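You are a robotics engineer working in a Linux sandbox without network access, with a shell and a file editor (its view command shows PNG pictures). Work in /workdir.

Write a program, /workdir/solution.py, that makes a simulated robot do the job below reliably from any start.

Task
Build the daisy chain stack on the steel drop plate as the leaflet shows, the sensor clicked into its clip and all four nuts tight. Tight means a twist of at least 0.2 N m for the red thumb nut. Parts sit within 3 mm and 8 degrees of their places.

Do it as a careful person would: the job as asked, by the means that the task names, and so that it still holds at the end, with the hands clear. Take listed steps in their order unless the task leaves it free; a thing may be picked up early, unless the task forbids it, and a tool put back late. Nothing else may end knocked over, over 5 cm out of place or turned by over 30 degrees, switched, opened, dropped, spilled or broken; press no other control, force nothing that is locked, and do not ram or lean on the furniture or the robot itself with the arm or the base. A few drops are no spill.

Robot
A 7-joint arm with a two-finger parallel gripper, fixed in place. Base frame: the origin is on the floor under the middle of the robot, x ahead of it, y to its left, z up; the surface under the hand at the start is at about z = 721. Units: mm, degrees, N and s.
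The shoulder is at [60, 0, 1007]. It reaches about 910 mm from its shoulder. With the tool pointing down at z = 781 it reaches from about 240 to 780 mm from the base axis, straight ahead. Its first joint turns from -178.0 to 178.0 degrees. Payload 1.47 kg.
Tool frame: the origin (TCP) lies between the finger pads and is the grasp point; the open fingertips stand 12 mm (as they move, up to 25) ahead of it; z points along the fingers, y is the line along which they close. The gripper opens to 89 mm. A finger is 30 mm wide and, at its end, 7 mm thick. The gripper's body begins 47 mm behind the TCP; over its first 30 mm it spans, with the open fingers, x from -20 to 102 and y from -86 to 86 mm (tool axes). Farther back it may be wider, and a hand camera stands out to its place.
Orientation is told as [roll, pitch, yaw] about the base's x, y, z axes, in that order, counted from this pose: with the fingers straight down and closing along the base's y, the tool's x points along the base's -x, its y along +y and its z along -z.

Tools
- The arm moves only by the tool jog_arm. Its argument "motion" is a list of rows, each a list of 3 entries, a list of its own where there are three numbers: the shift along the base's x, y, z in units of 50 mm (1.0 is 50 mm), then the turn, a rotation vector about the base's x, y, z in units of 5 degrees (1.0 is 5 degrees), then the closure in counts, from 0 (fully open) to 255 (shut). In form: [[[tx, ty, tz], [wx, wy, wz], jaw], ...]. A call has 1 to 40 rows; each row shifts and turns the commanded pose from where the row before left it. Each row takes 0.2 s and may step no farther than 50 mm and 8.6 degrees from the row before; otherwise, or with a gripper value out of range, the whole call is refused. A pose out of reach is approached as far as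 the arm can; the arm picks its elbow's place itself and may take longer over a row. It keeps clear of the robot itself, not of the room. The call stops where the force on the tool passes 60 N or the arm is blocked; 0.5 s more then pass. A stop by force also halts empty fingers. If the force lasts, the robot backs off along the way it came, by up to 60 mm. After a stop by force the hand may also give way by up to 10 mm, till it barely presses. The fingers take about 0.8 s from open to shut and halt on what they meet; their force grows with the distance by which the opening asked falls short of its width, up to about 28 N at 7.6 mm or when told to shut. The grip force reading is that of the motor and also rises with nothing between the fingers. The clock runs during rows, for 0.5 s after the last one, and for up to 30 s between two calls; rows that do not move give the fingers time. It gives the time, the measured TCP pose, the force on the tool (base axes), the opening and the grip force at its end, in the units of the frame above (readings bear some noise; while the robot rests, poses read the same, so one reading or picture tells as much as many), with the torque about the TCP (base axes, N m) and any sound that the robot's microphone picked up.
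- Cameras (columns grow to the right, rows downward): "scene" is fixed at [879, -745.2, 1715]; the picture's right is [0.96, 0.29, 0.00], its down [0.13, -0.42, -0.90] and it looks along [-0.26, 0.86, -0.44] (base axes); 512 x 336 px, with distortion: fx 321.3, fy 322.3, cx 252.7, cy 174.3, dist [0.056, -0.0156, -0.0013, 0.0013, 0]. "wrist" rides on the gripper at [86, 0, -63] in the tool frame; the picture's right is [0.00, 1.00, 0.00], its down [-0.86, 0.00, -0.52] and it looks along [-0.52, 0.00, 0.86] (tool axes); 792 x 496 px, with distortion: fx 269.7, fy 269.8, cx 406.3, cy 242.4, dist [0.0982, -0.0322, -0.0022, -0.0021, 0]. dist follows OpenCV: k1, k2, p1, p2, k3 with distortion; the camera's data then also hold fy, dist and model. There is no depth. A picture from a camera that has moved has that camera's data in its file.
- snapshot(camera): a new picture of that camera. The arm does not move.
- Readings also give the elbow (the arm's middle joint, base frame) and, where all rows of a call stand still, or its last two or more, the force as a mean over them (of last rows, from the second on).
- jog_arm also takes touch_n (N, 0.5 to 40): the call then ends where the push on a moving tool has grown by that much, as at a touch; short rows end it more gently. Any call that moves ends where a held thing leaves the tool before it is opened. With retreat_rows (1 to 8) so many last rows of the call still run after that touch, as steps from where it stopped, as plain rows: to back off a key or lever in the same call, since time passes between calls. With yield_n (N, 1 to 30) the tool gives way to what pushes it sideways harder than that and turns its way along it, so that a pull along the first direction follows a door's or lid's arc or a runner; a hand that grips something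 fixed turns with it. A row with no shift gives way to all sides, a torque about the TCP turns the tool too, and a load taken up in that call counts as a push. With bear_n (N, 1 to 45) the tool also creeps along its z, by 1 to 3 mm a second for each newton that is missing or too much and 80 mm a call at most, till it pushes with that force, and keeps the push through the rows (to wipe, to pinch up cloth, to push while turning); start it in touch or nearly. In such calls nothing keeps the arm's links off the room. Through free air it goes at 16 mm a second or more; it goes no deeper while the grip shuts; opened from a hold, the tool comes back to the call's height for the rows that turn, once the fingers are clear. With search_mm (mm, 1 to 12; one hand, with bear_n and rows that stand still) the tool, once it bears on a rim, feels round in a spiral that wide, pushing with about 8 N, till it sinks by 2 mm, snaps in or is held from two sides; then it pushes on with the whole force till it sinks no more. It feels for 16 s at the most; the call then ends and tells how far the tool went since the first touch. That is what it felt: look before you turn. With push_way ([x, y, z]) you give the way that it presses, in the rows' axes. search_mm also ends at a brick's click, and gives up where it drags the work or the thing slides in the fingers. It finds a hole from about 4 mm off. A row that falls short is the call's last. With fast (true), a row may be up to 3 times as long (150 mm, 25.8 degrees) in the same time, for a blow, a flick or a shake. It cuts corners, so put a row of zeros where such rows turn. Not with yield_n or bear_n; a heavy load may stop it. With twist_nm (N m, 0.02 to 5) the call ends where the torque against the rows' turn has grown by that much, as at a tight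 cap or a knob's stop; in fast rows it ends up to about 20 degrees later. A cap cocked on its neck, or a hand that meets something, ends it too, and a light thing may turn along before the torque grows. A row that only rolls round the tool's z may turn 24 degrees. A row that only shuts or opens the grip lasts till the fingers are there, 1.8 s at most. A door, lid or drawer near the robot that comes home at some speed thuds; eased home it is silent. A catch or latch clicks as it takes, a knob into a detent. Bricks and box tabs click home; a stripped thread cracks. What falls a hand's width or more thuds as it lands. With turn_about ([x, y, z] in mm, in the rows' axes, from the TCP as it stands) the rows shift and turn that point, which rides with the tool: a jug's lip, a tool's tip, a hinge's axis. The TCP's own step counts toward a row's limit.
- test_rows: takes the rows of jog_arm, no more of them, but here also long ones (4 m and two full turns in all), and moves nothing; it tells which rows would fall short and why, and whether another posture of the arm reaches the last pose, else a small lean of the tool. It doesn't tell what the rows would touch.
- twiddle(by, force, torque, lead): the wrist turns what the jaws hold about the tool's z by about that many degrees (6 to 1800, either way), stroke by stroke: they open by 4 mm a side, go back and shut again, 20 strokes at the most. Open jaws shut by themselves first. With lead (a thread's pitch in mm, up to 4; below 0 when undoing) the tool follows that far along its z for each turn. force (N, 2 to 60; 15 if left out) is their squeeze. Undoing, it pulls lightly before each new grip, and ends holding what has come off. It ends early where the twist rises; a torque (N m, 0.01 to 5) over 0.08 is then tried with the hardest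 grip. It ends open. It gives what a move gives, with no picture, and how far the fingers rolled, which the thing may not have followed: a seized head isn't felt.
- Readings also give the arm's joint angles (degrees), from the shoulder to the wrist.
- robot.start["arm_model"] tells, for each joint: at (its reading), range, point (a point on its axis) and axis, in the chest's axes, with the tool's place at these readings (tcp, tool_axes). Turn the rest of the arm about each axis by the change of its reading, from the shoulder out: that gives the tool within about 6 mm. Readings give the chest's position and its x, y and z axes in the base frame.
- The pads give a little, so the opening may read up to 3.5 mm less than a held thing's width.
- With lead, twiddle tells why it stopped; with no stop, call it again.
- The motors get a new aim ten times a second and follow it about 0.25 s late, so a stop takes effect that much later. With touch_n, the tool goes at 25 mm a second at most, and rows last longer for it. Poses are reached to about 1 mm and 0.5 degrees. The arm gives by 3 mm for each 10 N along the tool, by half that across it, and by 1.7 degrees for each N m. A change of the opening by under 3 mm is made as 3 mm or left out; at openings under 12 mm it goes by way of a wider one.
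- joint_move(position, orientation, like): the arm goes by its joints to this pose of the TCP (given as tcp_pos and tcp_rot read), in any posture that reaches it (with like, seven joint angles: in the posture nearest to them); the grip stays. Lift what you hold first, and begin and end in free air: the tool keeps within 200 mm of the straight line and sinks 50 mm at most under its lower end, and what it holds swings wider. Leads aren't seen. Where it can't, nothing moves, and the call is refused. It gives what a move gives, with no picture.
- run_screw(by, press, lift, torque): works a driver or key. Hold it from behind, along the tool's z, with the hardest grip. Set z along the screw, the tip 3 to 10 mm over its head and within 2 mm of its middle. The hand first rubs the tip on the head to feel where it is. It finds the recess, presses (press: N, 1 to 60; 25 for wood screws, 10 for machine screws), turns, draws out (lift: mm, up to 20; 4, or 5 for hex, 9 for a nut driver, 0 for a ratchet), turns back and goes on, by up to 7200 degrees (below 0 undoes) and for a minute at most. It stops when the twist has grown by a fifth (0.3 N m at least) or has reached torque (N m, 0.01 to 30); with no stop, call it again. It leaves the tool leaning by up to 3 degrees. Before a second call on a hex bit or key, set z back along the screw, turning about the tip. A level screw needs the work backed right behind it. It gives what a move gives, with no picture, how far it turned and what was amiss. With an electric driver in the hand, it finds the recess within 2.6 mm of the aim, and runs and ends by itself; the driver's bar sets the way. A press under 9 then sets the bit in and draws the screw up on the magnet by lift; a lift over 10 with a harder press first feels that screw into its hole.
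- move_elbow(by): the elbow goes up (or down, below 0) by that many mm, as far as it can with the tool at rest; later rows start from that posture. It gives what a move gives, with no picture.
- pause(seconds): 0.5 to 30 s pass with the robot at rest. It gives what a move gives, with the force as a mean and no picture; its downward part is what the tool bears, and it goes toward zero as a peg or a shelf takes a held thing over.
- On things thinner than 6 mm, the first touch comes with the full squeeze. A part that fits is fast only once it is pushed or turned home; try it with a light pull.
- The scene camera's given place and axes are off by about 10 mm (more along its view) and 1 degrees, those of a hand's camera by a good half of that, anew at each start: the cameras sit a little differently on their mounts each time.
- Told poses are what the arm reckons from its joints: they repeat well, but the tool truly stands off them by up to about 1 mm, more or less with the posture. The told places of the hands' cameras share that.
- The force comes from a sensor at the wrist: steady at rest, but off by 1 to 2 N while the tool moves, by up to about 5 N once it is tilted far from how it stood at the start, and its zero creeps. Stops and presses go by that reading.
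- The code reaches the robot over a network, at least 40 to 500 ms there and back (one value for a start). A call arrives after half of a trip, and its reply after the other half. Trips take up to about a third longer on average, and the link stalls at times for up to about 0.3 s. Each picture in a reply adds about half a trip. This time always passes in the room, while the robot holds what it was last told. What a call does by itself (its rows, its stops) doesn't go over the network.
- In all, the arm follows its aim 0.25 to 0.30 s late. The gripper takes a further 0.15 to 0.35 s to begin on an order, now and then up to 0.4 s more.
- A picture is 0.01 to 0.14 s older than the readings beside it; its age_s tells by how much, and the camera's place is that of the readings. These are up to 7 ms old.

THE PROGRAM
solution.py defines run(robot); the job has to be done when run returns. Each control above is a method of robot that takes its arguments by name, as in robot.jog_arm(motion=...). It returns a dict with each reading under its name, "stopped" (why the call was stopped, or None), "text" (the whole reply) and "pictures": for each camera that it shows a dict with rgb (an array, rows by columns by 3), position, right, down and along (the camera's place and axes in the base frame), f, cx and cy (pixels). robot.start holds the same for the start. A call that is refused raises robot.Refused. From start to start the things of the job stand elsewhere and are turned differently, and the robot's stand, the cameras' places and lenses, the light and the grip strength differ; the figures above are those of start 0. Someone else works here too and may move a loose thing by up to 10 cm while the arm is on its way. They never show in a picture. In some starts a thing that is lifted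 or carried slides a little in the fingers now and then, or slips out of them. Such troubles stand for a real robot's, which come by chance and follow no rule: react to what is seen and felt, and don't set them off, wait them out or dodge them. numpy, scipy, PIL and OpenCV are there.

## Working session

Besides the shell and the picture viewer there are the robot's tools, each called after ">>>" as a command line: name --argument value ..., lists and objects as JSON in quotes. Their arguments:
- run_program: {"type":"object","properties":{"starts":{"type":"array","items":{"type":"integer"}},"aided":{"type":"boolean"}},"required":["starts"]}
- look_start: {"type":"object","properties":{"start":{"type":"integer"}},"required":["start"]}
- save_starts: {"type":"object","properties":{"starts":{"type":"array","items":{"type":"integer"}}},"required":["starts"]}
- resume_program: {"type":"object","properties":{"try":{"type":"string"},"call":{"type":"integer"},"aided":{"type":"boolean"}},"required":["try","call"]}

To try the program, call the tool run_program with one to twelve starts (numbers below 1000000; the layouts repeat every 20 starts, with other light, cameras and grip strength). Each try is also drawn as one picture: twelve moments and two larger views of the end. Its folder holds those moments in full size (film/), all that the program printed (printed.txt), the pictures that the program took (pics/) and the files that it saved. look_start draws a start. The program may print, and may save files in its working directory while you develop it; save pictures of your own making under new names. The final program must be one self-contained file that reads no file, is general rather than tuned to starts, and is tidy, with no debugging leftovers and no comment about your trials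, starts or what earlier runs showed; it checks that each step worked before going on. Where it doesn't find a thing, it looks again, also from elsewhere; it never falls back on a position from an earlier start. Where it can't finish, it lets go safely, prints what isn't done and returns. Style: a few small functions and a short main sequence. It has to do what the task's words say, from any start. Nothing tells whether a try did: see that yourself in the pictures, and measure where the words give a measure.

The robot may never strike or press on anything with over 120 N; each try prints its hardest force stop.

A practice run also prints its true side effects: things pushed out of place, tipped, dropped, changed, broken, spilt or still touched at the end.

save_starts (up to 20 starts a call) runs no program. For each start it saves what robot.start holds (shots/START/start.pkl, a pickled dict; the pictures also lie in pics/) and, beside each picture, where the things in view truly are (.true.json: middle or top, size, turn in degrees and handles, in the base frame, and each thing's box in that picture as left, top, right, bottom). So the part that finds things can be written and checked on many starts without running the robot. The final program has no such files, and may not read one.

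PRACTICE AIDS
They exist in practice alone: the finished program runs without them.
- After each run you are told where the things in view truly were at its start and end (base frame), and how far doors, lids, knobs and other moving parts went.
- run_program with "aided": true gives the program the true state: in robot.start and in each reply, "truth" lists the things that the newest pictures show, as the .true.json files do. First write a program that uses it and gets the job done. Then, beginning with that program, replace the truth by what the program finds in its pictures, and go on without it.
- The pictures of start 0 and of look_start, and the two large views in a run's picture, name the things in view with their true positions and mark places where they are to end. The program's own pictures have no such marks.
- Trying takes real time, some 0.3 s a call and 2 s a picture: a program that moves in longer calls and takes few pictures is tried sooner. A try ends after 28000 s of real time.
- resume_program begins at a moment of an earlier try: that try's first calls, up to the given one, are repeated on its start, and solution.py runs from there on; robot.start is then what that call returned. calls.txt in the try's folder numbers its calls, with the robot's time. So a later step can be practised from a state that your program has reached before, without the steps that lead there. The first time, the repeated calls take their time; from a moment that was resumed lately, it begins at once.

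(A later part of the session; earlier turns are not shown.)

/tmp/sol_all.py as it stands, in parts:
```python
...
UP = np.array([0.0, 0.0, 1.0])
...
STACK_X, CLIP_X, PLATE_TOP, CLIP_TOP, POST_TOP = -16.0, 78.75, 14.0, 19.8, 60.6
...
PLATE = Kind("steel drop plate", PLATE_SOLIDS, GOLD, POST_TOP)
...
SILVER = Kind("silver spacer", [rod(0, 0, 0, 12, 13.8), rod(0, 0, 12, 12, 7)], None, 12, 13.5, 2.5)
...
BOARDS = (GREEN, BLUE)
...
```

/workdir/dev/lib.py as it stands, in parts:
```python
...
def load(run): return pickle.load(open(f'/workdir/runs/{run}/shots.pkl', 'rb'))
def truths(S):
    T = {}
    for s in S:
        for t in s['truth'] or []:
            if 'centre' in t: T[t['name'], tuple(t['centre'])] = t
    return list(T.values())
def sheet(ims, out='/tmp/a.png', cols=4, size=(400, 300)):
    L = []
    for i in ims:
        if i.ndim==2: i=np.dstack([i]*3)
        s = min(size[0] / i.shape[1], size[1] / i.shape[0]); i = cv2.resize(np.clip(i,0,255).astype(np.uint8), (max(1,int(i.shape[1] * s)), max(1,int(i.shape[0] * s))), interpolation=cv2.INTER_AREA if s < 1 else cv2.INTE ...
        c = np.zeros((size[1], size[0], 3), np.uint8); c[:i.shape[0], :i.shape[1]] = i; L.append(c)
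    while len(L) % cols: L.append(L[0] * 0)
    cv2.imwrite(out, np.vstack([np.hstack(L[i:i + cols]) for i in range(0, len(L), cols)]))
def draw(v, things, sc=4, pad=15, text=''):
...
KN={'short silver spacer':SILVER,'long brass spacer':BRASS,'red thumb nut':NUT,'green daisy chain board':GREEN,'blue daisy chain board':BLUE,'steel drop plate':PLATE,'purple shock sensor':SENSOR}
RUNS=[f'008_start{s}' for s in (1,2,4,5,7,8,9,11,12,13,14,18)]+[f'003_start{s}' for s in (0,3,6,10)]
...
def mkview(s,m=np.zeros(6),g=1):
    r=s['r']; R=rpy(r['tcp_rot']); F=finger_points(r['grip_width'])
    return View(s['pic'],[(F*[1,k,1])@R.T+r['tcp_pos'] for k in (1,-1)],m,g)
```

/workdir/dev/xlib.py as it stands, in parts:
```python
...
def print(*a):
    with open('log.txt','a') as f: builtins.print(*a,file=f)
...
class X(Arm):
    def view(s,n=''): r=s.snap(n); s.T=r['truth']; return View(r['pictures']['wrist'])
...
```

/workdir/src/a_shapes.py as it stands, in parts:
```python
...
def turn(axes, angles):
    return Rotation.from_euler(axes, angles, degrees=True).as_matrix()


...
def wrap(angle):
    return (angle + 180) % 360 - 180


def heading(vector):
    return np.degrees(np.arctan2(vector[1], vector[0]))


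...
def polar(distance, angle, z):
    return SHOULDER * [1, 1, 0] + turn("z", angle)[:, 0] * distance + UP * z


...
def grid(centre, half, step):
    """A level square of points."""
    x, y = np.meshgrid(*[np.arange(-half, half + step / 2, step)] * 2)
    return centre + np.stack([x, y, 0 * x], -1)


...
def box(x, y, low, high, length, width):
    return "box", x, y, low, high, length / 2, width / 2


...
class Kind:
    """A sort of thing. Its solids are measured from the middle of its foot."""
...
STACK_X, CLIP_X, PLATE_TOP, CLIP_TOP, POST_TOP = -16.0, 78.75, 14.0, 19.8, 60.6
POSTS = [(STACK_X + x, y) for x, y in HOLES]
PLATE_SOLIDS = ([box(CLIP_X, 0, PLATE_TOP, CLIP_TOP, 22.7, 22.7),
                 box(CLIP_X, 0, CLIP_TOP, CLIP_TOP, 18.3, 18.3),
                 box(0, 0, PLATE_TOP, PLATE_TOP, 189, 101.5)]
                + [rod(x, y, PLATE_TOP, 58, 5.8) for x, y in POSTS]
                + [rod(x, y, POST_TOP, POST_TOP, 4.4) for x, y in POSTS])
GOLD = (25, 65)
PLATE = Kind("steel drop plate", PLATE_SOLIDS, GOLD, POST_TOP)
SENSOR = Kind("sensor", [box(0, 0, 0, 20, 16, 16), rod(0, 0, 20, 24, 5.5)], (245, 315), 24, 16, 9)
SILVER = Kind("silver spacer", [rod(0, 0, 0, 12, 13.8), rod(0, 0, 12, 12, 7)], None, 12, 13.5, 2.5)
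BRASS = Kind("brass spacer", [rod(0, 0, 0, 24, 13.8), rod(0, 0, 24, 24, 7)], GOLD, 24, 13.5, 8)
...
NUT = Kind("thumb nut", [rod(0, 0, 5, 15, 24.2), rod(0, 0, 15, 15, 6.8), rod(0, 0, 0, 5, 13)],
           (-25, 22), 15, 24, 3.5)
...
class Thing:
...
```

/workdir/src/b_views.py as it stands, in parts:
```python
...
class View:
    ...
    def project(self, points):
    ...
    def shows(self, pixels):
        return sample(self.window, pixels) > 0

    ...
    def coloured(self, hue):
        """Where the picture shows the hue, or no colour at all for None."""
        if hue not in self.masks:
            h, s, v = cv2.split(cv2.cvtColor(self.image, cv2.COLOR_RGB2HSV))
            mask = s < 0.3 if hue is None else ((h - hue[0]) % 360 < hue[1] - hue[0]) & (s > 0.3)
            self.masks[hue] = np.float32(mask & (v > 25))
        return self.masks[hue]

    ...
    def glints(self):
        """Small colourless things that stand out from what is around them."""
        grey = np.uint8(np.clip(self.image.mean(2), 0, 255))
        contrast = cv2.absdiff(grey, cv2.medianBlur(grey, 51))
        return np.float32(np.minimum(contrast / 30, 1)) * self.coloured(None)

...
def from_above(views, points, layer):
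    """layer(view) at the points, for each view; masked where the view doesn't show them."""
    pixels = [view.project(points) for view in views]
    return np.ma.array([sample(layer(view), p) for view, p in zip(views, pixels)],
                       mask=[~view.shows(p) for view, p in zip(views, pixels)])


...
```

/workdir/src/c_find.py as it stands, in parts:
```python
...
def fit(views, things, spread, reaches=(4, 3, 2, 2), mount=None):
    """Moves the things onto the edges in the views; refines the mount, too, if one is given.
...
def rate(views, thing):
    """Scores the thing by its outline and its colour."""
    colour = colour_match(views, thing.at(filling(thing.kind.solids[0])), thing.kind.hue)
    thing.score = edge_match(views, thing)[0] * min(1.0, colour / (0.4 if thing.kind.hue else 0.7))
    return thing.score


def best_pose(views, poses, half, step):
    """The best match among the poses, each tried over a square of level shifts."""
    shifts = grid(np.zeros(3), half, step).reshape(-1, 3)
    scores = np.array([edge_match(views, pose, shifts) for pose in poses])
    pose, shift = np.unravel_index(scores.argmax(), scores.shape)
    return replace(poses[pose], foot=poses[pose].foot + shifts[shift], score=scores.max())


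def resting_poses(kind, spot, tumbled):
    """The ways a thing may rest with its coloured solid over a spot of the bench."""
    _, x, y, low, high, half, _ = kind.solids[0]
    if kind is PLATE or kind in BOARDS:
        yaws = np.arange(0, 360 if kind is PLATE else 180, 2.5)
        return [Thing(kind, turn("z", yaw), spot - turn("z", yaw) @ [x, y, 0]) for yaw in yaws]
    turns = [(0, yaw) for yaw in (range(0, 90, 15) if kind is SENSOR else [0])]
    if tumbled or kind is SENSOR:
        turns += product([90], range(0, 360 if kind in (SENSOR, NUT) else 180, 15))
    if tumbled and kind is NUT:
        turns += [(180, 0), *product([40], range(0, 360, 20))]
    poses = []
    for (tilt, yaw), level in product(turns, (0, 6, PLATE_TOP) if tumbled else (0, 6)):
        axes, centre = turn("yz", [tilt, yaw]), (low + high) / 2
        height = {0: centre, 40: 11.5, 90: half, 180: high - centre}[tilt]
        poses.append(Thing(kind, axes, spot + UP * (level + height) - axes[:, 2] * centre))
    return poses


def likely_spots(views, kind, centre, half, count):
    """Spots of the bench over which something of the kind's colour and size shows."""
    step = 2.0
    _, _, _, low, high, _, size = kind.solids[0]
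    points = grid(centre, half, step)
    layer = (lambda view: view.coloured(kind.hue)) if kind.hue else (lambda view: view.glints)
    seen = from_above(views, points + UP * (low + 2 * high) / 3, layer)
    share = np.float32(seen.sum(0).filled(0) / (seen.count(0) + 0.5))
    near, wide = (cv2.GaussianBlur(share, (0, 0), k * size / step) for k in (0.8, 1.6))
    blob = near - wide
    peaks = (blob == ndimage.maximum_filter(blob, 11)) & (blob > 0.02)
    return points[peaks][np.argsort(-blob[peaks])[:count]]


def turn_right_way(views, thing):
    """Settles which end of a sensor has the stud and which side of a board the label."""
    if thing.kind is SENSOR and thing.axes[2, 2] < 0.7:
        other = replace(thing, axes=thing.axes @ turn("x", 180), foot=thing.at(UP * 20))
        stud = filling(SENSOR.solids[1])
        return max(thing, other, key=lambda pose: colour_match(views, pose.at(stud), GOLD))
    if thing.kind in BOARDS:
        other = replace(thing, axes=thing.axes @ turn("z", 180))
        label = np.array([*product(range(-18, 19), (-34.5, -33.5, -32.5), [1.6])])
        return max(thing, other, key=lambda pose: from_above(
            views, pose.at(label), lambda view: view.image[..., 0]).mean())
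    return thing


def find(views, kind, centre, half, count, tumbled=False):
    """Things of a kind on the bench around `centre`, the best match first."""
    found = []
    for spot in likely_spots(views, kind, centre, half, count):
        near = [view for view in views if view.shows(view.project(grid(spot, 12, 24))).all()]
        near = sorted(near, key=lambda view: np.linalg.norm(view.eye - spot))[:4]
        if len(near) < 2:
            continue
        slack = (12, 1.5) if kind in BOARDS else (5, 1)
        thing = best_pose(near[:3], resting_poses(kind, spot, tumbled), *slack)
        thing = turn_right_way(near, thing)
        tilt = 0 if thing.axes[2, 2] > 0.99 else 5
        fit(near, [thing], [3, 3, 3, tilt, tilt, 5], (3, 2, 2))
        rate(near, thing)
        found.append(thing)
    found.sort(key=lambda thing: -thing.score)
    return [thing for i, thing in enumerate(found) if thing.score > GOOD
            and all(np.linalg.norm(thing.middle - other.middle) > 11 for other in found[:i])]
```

View /tmp/a.png

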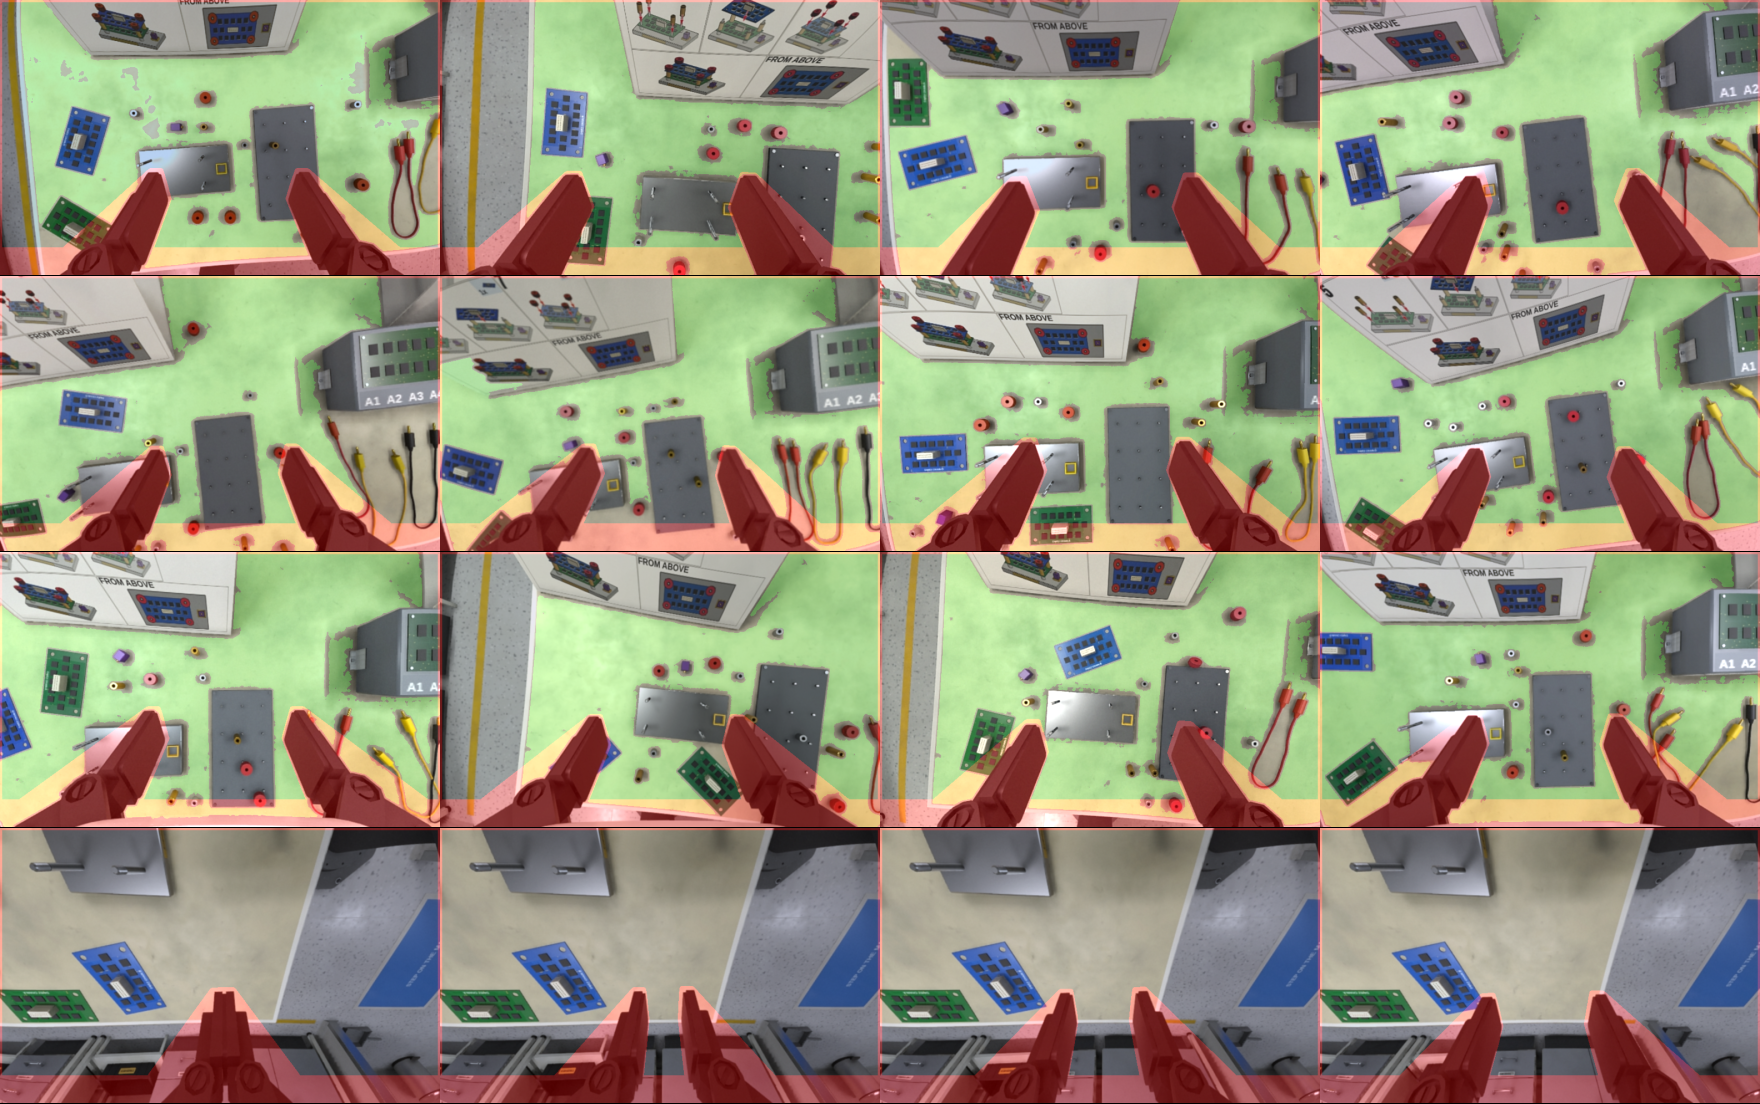

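```bash
cd /workdir && python - <<'E'
s=open('/workdir/src/c_find.py').read()
a=s.index('def likely_spots'); b=s.index('def turn_right_way')
s=s[:a]+'''def likely_spots(views, kind, centre, half, count):
    """Spots of the bench over which something of the kind's colour and size shows."""
    step = 2.0
    _, _, _, _, high, size, _ = kind.solids[0]
    points = grid(centre, half, step)
    layer = (lambda view: view.coloured(kind.hue)) if kind.hue else (lambda view: view.glints)
    seen = from_above(views, points + UP * high, layer)
    share = np.float32(seen.sum(0).filled(0) / (seen.count(0) + 0.5))
    near, wide = (cv2.GaussianBlur(share, (0, 0), k * size / step) for k in (0.75, 1.5))
    blob = near if kind in BOARDS else wide if kind is PLATE else near - wide
    peaks = (blob == ndimage.maximum_filter(blob, 7)) & (blob > 0.01)
    return points[peaks][np.argsort(-blob[peaks])[:count]]


'''+s[b:]
open('/workdir/src/c_find.py','w').write(s)
E
cat > /tmp/s6.py <<'E'
exec(open('/workdir/dev/lib.py').read())
C=pickle.load(open('/tmp/cal.pkl','rb')); ims=[]
for run in RUNS:
    S=load(run); T=truths(S[:15]); m,z,g=C[run]
    V=[mkview(s,m,g) for s in S if s['name'] in ('survey','orbit')]
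    out=run[4:]
    for n,k in KN.items():
        F=likely_spots(V,k,polar(480,45,z),560,500); sc=[]
        for t in [t for t in T if t['name']==n]:
            c=np.array(t['centre'])+(turn('z',t['yaw'])[:,0]*CLIP_X if k is PLATE else 0)
            d=np.linalg.norm((F-c)[:,:2],axis=1); sc.append((d.argmin(),d.min()))
            if k is SILVER and (d.argmin()>25 or d.min()>4):
                ims+=[draw(v,[Thing(k,np.eye(3),c-UP*6)],pad=25,text=f'{run[4:]} {d.argmin()} {d.min():.0f}') for v in sorted(V,key=lambda v:np.linalg.norm(v.eye-c)) if v.shows(v.project(c[None]))[0]][:2]
        sc=np.array(sc); out+=f' | {k.name[:3]} rank {sc[:,0].max():.0f} d {sc[:,1].max():.1f}'
    print(out,flush=True)
sheet(ims[:32],'/tmp/a.png',8,(200,200))
E
python /tmp/s6.py
```

```text
start1 | sil rank 28 d 8.6 | bra rank 3 d 2.1 | thu rank 3 d 2.5 | gre rank 0 d 4.2 | blu rank 0 d 3.5 | ste rank 6 d 0.2 | sen rank 0 d 3.6
start2 | sil rank 22 d 5.1 | bra rank 3 d 2.4 | thu rank 3 d 2.6 | gre rank 0 d 5.3 | blu rank 0 d 3.7 | ste rank 9 d 1.4 | sen rank 0 d 3.8
start4 | sil rank 19 d 3.5 | bra rank 3 d 4.4 | thu rank 3 d 2.9 | gre rank 0 d 7.5 | blu rank 0 d 5.2 | ste rank 5 d 2.5 | sen rank 0 d 8.0
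start5 | sil rank 30 d 3.6 | bra rank 3 d 6.6 | thu rank 3 d 5.3 | gre rank 1 d 6.1 | blu rank 0 d 3.9 | ste rank 4 d 1.3 | sen rank 0 d 7.0
start7 | sil rank 21 d 8.2 | bra rank 3 d 2.8 | thu rank 3 d 3.7 | gre rank 1 d 9.9 | blu rank 0 d 1.6 | ste rank 4 d 2.0 | sen rank 0 d 7.9
start8 | sil rank 53 d 5.1 | bra rank 3 d 1.7 | thu rank 3 d 1.6 | gre rank 1 d 3.4 | blu rank 0 d 3.5 | ste rank 3 d 1.7 | sen rank 0 d 2.6
start9 | sil rank 31 d 7.9 | bra rank 3 d 1.7 | thu rank 3 d 3.0 | gre rank 1 d 7.9 | blu rank 0 d 1.7 | ste rank 3 d 1.3 | sen rank 0 d 5.6
start11 | sil rank 8 d 2.9 | bra rank 4 d 2.0 | thu rank 3 d 2.9 | gre rank 1 d 4.2 | blu rank 0 d 0.7 | ste rank 4 d 0.4 | sen rank 0 d 6.6
start12 | sil rank 9 d 3.5 | bra rank 3 d 1.7 | thu rank 4 d 2.9 | gre rank 1 d 6.4 | blu rank 0 d 2.6 | ste rank 6 d 0.3 | sen rank 0 d 5.3
start13 | sil rank 12 d 7.5 | bra rank 3 d 3.5 | thu rank 3 d 3.4 | gre rank 0 d 6.4 | blu rank 0 d 2.9 | ste rank 8 d 2.0 | sen rank 0 d 0.7
start14 | sil rank 40 d 7.1 | bra rank 3 d 2.7 | thu rank 3 d 4.6 | gre rank 0 d 0.8 | blu rank 0 d 3.9 | ste rank 8 d 0.9 | sen rank 0 d 5.2
start18 | sil rank 9 d 3.0 | bra rank 3 d 2.1 | thu rank 3 d 2.9 | gre rank 0 d 1.6 | blu rank 0 d 2.2 | ste rank 3 d 1.5 | sen rank 0 d 7.2
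start0 | sil rank 48 d 11.3 | bra rank 3 d 3.9 | thu rank 3 d 3.7 | gre rank 0 d 1.5 | blu rank 0 d 1.7 | ste rank 7 d 0.2 | sen rank 0 d 3.9
start3 | sil rank 37 d 9.6 | bra rank 3 d 2.7 | thu rank 3 d 2.7 | gre rank 0 d 6.6 | blu rank 0 d 2.6 | ste rank 11 d 0.3 | sen rank 0 d 9.7
start6 | sil rank 26 d 10.7 | bra rank 3 d 3.9 | thu rank 3 d 3.9 | gre rank 0 d 3.9 | blu rank 0 d 7.2 | ste rank 0 d 5.3 | sen rank 0 d 8.9
start10 | sil rank 11 d 9.7 | bra rank 3 d 3.6 | thu rank 3 d 4.6 | gre rank 0 d 3.4 | blu rank 0 d 2.6 | ste rank 11 d 1.2 | sen rank 0 d 7.5
```

View /tmp/a.png

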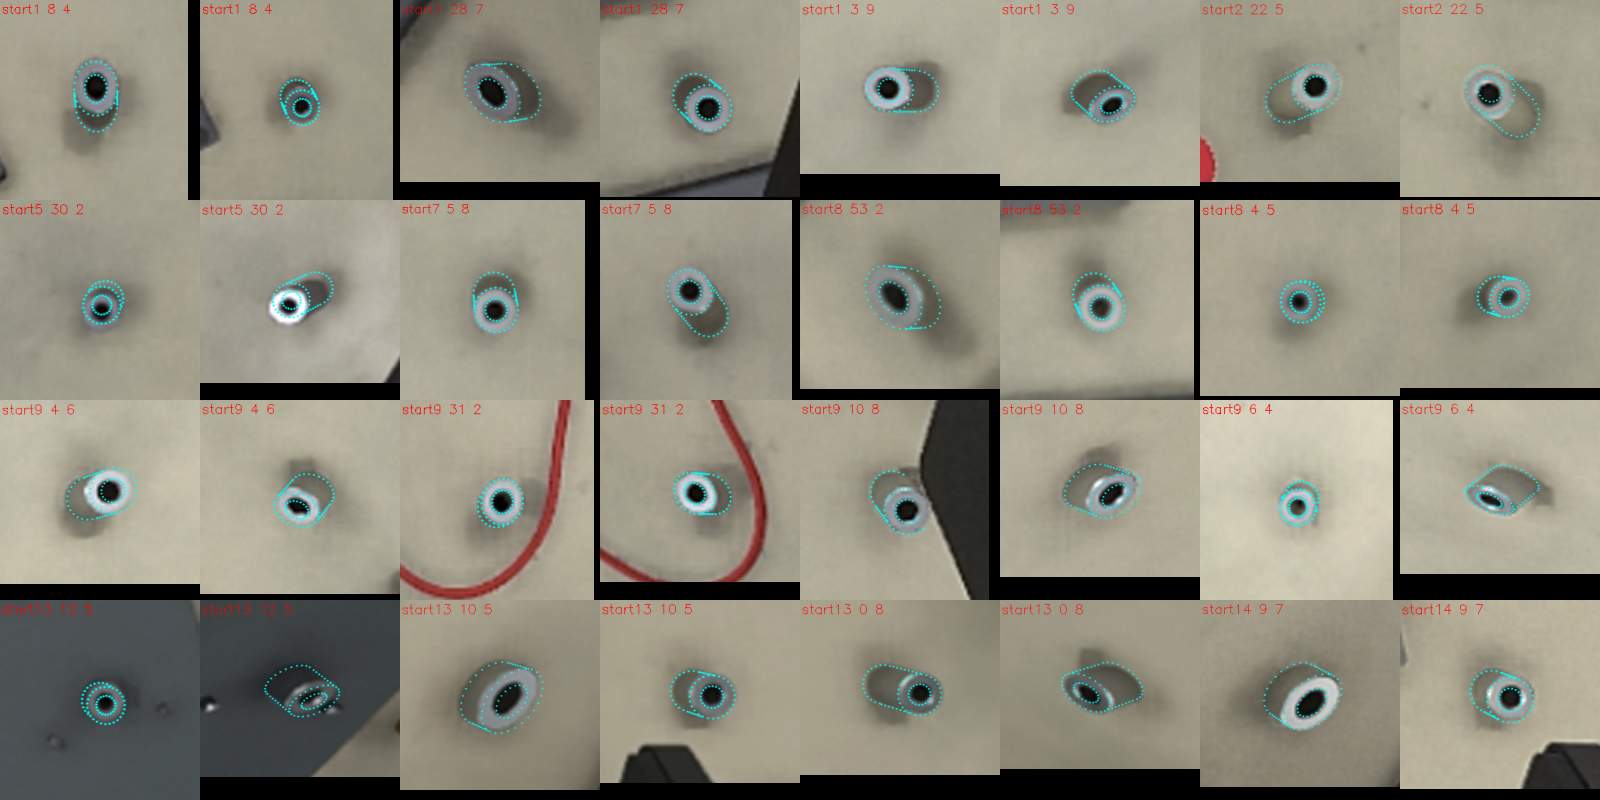

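```bash
cd /workdir && python - <<'E'
s=open('/workdir/src/c_find.py').read()
s=s.replace('''    _, _, _, _, high, size, _ = kind.solids[0]
''','''    _, _, _, low, high, size, _ = kind.solids[0]
''').replace("points + UP * high, layer","points + UP * (low + high) / 2, layer").replace("wide if kind is PLATE","wide if kind is CLIP").replace("(blob > 0.01)","(blob > 0.005)")
s=s.replace('''    _, x, y, low, high, half, _ = kind.solids[0]
    if kind is PLATE or kind in BOARDS:
        yaws = np.arange(0, 360 if kind is PLATE else 180, 2.5)
        return [Thing(kind, turn("z", yaw), spot - turn("z", yaw) @ [x, y, 0]) for yaw in yaws]
''','''    if kind is CLIP or kind in BOARDS:
        yaws = range(0, 90, 10) if kind is CLIP else range(0, 180, 3)
        return [Thing(kind, turn("z", yaw), spot) for yaw in yaws]
    _, _, _, low, high, half, _ = kind.solids[0]
''').replace("rest with its coloured solid over a spot","rest at a spot").replace("(12, 1.5) if kind in BOARDS else (5, 1)","(15, 1.5) if kind in BOARDS else (9, 1)")
s+='''def find_plate(views, centre, half):
    """The plate, found by way of its clip; None if it isn't in sight."""
    for clip in find(views, CLIP, centre, half, 25):
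        turns = [clip.axes @ turn("z", side + off) for side in range(0, 360, 90)
                 for off in range(-6, 7)]
        plate = best_pose(views[-5:], [Thing(PLATE, axes, clip.foot - axes[:, 0] * CLIP_X)
                                       for axes in turns], 2, 1)
        fit(views, [plate], [3, 3, 3, 0, 0, 2])
        if rate(views, plate) > GOOD:
            return plate
    return None


'''
open('/workdir/src/c_find.py','w').write(s)
s=open('/workdir/src/b_views.py').read()
s=s.replace("np.minimum(contrast / 30, 1)","np.clip((contrast - 15.0) / 60, 0, 1)")
open('/workdir/src/b_views.py','w').write(s)
s=open('/workdir/src/a_shapes.py').read()
s=s.replace('''PLATE_SOLIDS = ([box(CLIP_X, 0, PLATE_TOP, CLIP_TOP, 22.7, 22.7),
                 box(CLIP_X, 0, CLIP_TOP, CLIP_TOP, 18.3, 18.3),
                 box(0, 0, PLATE_TOP, PLATE_TOP, 189, 101.5)]
''','''CLIP_SIZES = [(PLATE_TOP, CLIP_TOP, 22.7, 22.7), (CLIP_TOP, CLIP_TOP, 18.3, 18.3)]
PLATE_SOLIDS = ([box(CLIP_X, 0, *size) for size in CLIP_SIZES]
                + [box(0, 0, PLATE_TOP, PLATE_TOP, 189, 101.5)]
''').replace('''SENSOR = Kind(''','''CLIP = Kind("clip", [box(0, 0, *size) for size in CLIP_SIZES], GOLD, CLIP_TOP)
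SENSOR = Kind(''')
open('/workdir/src/a_shapes.py','w').write(s)
E
cat > /tmp/s5.py <<'E'
exec(open('/workdir/dev/lib.py').read())
C=pickle.load(open('/tmp/cal.pkl','rb')); ims=[]; C2={}
GOOD=.1
for run in RUNS:
    S=load(run); T=truths(S[:15]); m,z,g=C[run]
    V=[mkview(s,m,g) for s in S if s['name'] in ('survey','orbit')]
    out=run[4:]; t0=time.time(); big=[]
    for n,k in KN.items():
        F=find(V,k,polar(480,45,z),560,{SILVER:80,BRASS:14,NUT:10}.get(k,3)) if k is not PLATE else [find_plate(V,polar(480,45,z),560)]
        if k in (PLATE,*BOARDS): big.append(F[0])
        tt=[t for t in T if t['name']==n]; sc=[]
        for t in tt:
            f=[f for f in F if np.linalg.norm(f.middle-t['centre'])<6 and (k in(SILVER,BRASS,NUT) or abs(wrap(heading(f.axes[:,2 if k is SENSOR else 0])-t['yaw']))<10)]
            sc.append(int(f[0].score*100) if f else 0)
            if f: F.remove(f[0])
        out+=f' | {k.name[:3]} {min(sc)}/{int(F[0].score*100) if F else "-"}'
    z0=[t for t in T if 'drop' in t['name']][0]['foot_top_z'][0]
    m=m.copy(); fit(V,big,[3,3,3,0,0,2],(3,2,2,2,2),m)
    print(out,f'{time.time()-t0:.0f}s',m-C[run][0],np.array([b.foot[2]-z0 for b in big]),flush=True)
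    C2[run]=m,np.median([b.foot[2] for b in big]),g
pickle.dump(C2,open('/tmp/cal2.pkl','wb'))
E
python /tmp/s5.py
```

```text
start1 | sil 57/24 | bra 67/20 | thu 73/12 | gre 66/- | blu 72/- | ste 54/- | sen 64/- 13s [-0.12 -0.07 -0.11 -0.02  0.02 -0.01] [-0.47 -0.07  0.22]
start2 | sil 42/23 | bra 64/- | thu 72/10 | gre 67/- | blu 71/- | ste 54/- | sen 45/- 14s [-0.31  0.02 -0.87 -0.03  0.07  0.03] [-0.38 -0.58 -0.05]
start4 | sil 0/19 | bra 67/34 | thu 70/16 | gre 65/- | blu 74/- | ste 55/- | sen 65/- 11s [-0.07 -0.26 -0.02 -0.06  0.03 -0.03] [-2.32 -1.64 -1.18]
start5 | sil 55/24 | bra 63/21 | thu 62/18 | gre 67/- | blu 71/- | ste 51/- | sen 48/- 13s [-0.33 -0.13  1.05  0.03  0.05  0.02] [1.47 1.46 2.01]
start7 | sil 50/28 | bra 66/15 | thu 70/16 | gre 67/- | blu 75/- | ste 50/- | sen 58/- 16s [-0.06 -0.44  0.07 -0.07  0.   -0.04] [0.04 0.1  0.32]
start8 | sil 46/28 | bra 62/11 | thu 67/17 | gre 67/- | blu 71/- | ste 50/- | sen 59/- 17s [-0.18 -0.16  0.23  0.01  0.04  0.01] [-0.91 -0.98 -0.34]
start9 | sil 50/26 | bra 68/11 | thu 66/14 | gre 73/- | blu 72/- | ste 53/- | sen 58/- 15s [-0.09 -0.12 -0.18 -0.02  0.03  0.02] [-1.05 -0.68 -0.87]
start11 | sil 49/28 | bra 59/11 | thu 66/12 | gre 70/- | blu 71/- | ste 53/- | sen 55/- 13s [-0.05 -0.07 -0.49 -0.04 -0.   -0.01] [-1.45 -0.88 -0.67]
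start12 | sil 52/24 | bra 63/14 | thu 70/17 | gre 69/- | blu 72/- | ste 54/- | sen 50/- 15s [-0.1  -0.07  0.59  0.01  0.02  0.06] [1.02 0.91 0.95]
start13 | sil 0/32 | bra 59/11 | thu 72/22 | gre 72/- | blu 75/- | ste 54/- | sen 50/- 14s [-0.18  0.14 -0.17  0.03  0.04  0.01] [-1.1  -0.92 -0.5 ]
start14 | sil 49/24 | bra 60/21 | thu 30/10 | gre 65/- | blu 75/- | ste 53/- | sen 52/- 12s [-0.43  0.27 -0.45  0.05  0.08  0.04] [1.07 1.18 1.41]
start18 | sil 45/28 | bra 62/10 | thu 58/18 | gre 69/- | blu 67/- | ste 51/- | sen 60/- 15s [-0.19  0.04 -0.07  0.    0.06 -0.02] [-0.76  0.17 -0.29]
start0 | sil 53/23 | bra 62/16 | thu 72/13 | gre 69/- | blu 74/- | ste 53/- | sen 51/- 12s [-0.04 -0.31  0.42 -0.04  0.03 -0.02] [-0.12 -0.31  0.3 ]
start3 | sil 49/24 | bra 61/13 | thu 69/17 | gre 64/- | blu 76/11 | ste 53/- | sen 55/12 10s [ 0.11 -0.44 -0.   -0.07 -0.02 -0.01] [-1.3 -0.9 -0.5]
start6 | sil 53/23 | bra 63/15 | thu 72/18 | gre 69/- | blu 70/- | ste 51/- | sen 61/- 12s [ 0.01 -0.17  0.12 -0.04  0.01 -0.  ] [-0.18 -0.35  0.56]
start10 | sil 50/24 | bra 65/14 | thu 71/14 | gre 67/- | blu 69/- | ste 53/- | sen 56/- 14s [ 0.14 -0.35 -0.21 -0.07  0.01 -0.02] [-0.6  -1.05 -0.6 ]
```

```bash
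cd /workdir && df -h . | tail -1; cut -c1-230 runs/006_start0/log.txt | head -40; sed -n '/^def run/,$p' runs/006_start0/solution.py
```

```text
/dev/vda        252G  2.5G   79G   3% /
loc steel drop plate [363.56 383.26 720.51] -44.53 [[0.44 0.47 0.47]]
loc red thumb nut [522.69 319.18 726.38] 55.0 [[0.56 0.58 0.69]]
at 321.3 [521.9, 319.4, 756.2] [0.1, 0.0, -140.0] F [-0.1, 0.0, -0.1] T [0.0, -0.01, 0.01] w 42.0 0.1 {'stops so far': '1, the hardest at 60 N'}
grip 322.8 [521.9, 319.4, 756.5] [0.1, 0.0, -140.0] F [-0.1, 0.0, 0.1] T [0.0, 0.0, 0.01] w 23.6 27.9 {'mean force': '[-0.21, -0.08, 0.03]', 'stops so far': '1, the hardest at 60 N'}
off [ 0.46  0.63 29.5 ]
nut above 329.5 [291.7, 412.7, 813.7] [0.1, 0.0, -119.1] F [0.3, 0.2, 0.0] T [-0.03, 0.04, 0.01] w 23.6 28.3 {'stops so far': '1, the hardest at 60 N'}
nut touch 331.4 [291.3, 412.7, 809.2] [0.1, 0.0, -119.1] F [0.0, 0.4, 0.3] T [-0.09, 0.03, 0.02] w 23.6 27.7 {'stops so far': '1, the hardest at 60 N', 'stopped in row 6': 'touch'}
    [-0.33  0.   59.19] 9.8
[([292.0, 413.0, 788.0], 76.0, 0, [780.0, 795.0]), ([364.0, 383.0, 751.0], -44.0, 0, [721.0, 782.0])]
tw 394.5 [292.0, 413.4, 806.0] [0.5, -0.3, 80.1] F [-0.1, 0.1, 0.2] T [-0.03, -0.01, 0.01] w 35.9 0.1 {'mean force': '[-0.13, 0.06, 0.04]', 'stops so far': '1, the hardest at 60 N', 'fingers rolled': '1060.0', 'strokes': '7'}
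    [-0.2   0.06 55.99] 161.1
[([292.0, 413.0, 785.0], 95.0, 0, [777.0, 792.0]), ([364.0, 383.0, 751.0], -44.0, 0, [721.0, 782.0])]
tw 456.9 [291.6, 412.7, 804.9] [0.2, -0.7, 79.8] F [-0.5, 0.1, 0.4] T [-0.02, -0.07, 0.0] w 35.9 0.0 {'mean force': '[-0.62, 0.08, 0.34]', 'stops so far': '1, the hardest at 60 N', 'fingers rolled': '900.0', 'strokes': '6'}
    [-0.42 -0.46 54.88] 161.3
[([292.0, 413.0, 782.0], -85.0, 0, [775.0, 790.0]), ([364.0, 383.0, 751.0], -44.0, 0, [721.0, 782.0])]
tw 492.1 [291.7, 413.0, 804.4] [-0.1, 0.6, -79.9] F [-0.1, 0.0, -0.1] T [0.0, -0.01, 0.0] w 36.5 0.0 {'mean force': '[-0.2, -0.03, -0.14]', 'stops so far': '1, the hardest at 60 N', 'fingers rolled': '206.0', 'strokes': '4'}
    [-0.38  0.67 54.39] -28.8
[([292.0, 413.0, 782.0], 60.0, 0, [774.0, 789.0]), ([364.0, 383.0, 751.0], -44.0, 0, [721.0, 782.0])]
time: 492.1
tcp_pos: [291.7, 413.0, 804.4]
tcp_rot: [-0.1, 0.6, -79.9]
force: [-0.1, 0.0, -0.1]
mean force: [-0.2, -0.03, -0.14]
torque: [0.0, -0.01, 0.0]
grip_width: 36.5
finger_force: 0.0
joint angles: [27.9, 18.0, 32.8, 127.3, -14.9, 38.1, -28.8]
elbow: [164.0, 87.1, 1272.1]
chest position: [-0.0, -0.1, 1007.0]
chest axes: [[1.0, 0.0, 0.0], [0.0, 1.0, 0.0], [0.0, 0.0, 1.0]]
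stops so far: 1, the hardest at 60 N
fingers rolled: 206.0
strokes: 4
stopped: the twist at the wrist rose to the torque asked for
regrip 496.7 [291.6, 413.3, 804.8] [-0.2, 0.2, -119.4] F [-1.3, 0.3, 0.0] T [-0.08, -0.13, 0.07] w 24.3 28.3 {'mean force': '[-0.64, 0.02, 0.07]', 'stops so far': '1, the hardest at 60 N'}
twist 501.6 [291.3, 413.3, 804.7] [0.0, 0.0, -139.3] F [0.0, -0.4, 0.6] T [-0.02, -0.03, -0.03] w 23.9 27.3 {'stops so far': '1, the hardest at 60 N', 'stopped in row 14': 'the torque grew by the amount asked; the commanded pose i
[([292.0, 413.0, 782.0], 59.0, 0, [774.0, 789.0]), ([364.0, 383.0, 751.0], -44.0, 0, [721.0, 782.0])]
twist 502.9 [291.3, 413.3, 804.7] [0.1, 0.0, -139.6] F [-0.4, 0.4, -0.3] T [-0.03, -0.05, -0.06] w 23.9 27.8 {'stops so far': '1, the hardest at 60 N', 'stopped in row 3': 'the torque grew by the amount asked; the commanded pose i
[([292.0, 413.0, 782.0], 59.0, 0, [774.0, 789.0]), ([364.0, 383.0, 751.0], -44.0, 0, [721.0, 782.0])]
loc steel drop plate [363.53 383.   720.42] -44.42 [[0.42 0.42 0.45]]
def run(robot):
    a = Z(robot); View.mount=np.array([0.82,1.58,5.89,0.85,0.28,-0.31]); a.n=0
    R=hand(47); a.jaw=0
    a.go(a.p+UP*150,R); a.view(); T=a.T
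    get=lambda n:[t for t in T if n in t['name']]
    MODELS['steel drop plate']=PLATE+[box(-16,0,51.6,53.2,132,77)]
    for k,t in enumerate(get('nut')[:3]):
        a.jaw=0
        pl=a.loc(get('drop')[0],R,200,60); post=pl[2]+pl[1]@POSTS[k]
        off=a.pick(t,hand(40),29,42); Rn=hand(azim(post)+(150 if k else 0)); p=post-Rn@off
        a.go(p+UP*80,Rn); a.settle(p+UP*64,Rn); a.log('nut above')
        def rel(): print('   ',(a.p+a.R@off-post),a.r['joint angles'][6])
        def tr(): a.view('nut'); print([(t['centre'],t['yaw'],t['tilt'],t['foot_top_z']) for t in a.T if ('nut' in t['name'] or 'drop' in t['name']) and t['centre'][2]>750])
        a.go(p+UP*54,Rn,step=1,touch_n=3); a.log('nut touch'); rel(); tr()
        if k:
            for i in range(3):
                a.roll(100,10,bear_n=4); a.log('roll'); rel(); tr()
            a.go(a.cp+UP*3,None,step=.5,touch_n=3); a.log('pull'); rel(); tr()
        for i in range(4):
            a.take(robot.twiddle(by=1800,force=15,torque=0.3,lead=1.0)); a.lost(); a.log('tw'); rel(); tr()
            if a.r['stopped'] or 'twist' in a.r['text']: print(a.r['text']); break
        a.grip(jaw(40)); a.go(a.cp,hand(azim(post))); a.grip(255); a.log('regrip')
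        for i in range(2):
            a.roll(30,20,twist_nm=0.3); a.log('twist'); tr()
        a.grip(jaw(40)); a.go(a.cp+UP*60)
    a.save()
```

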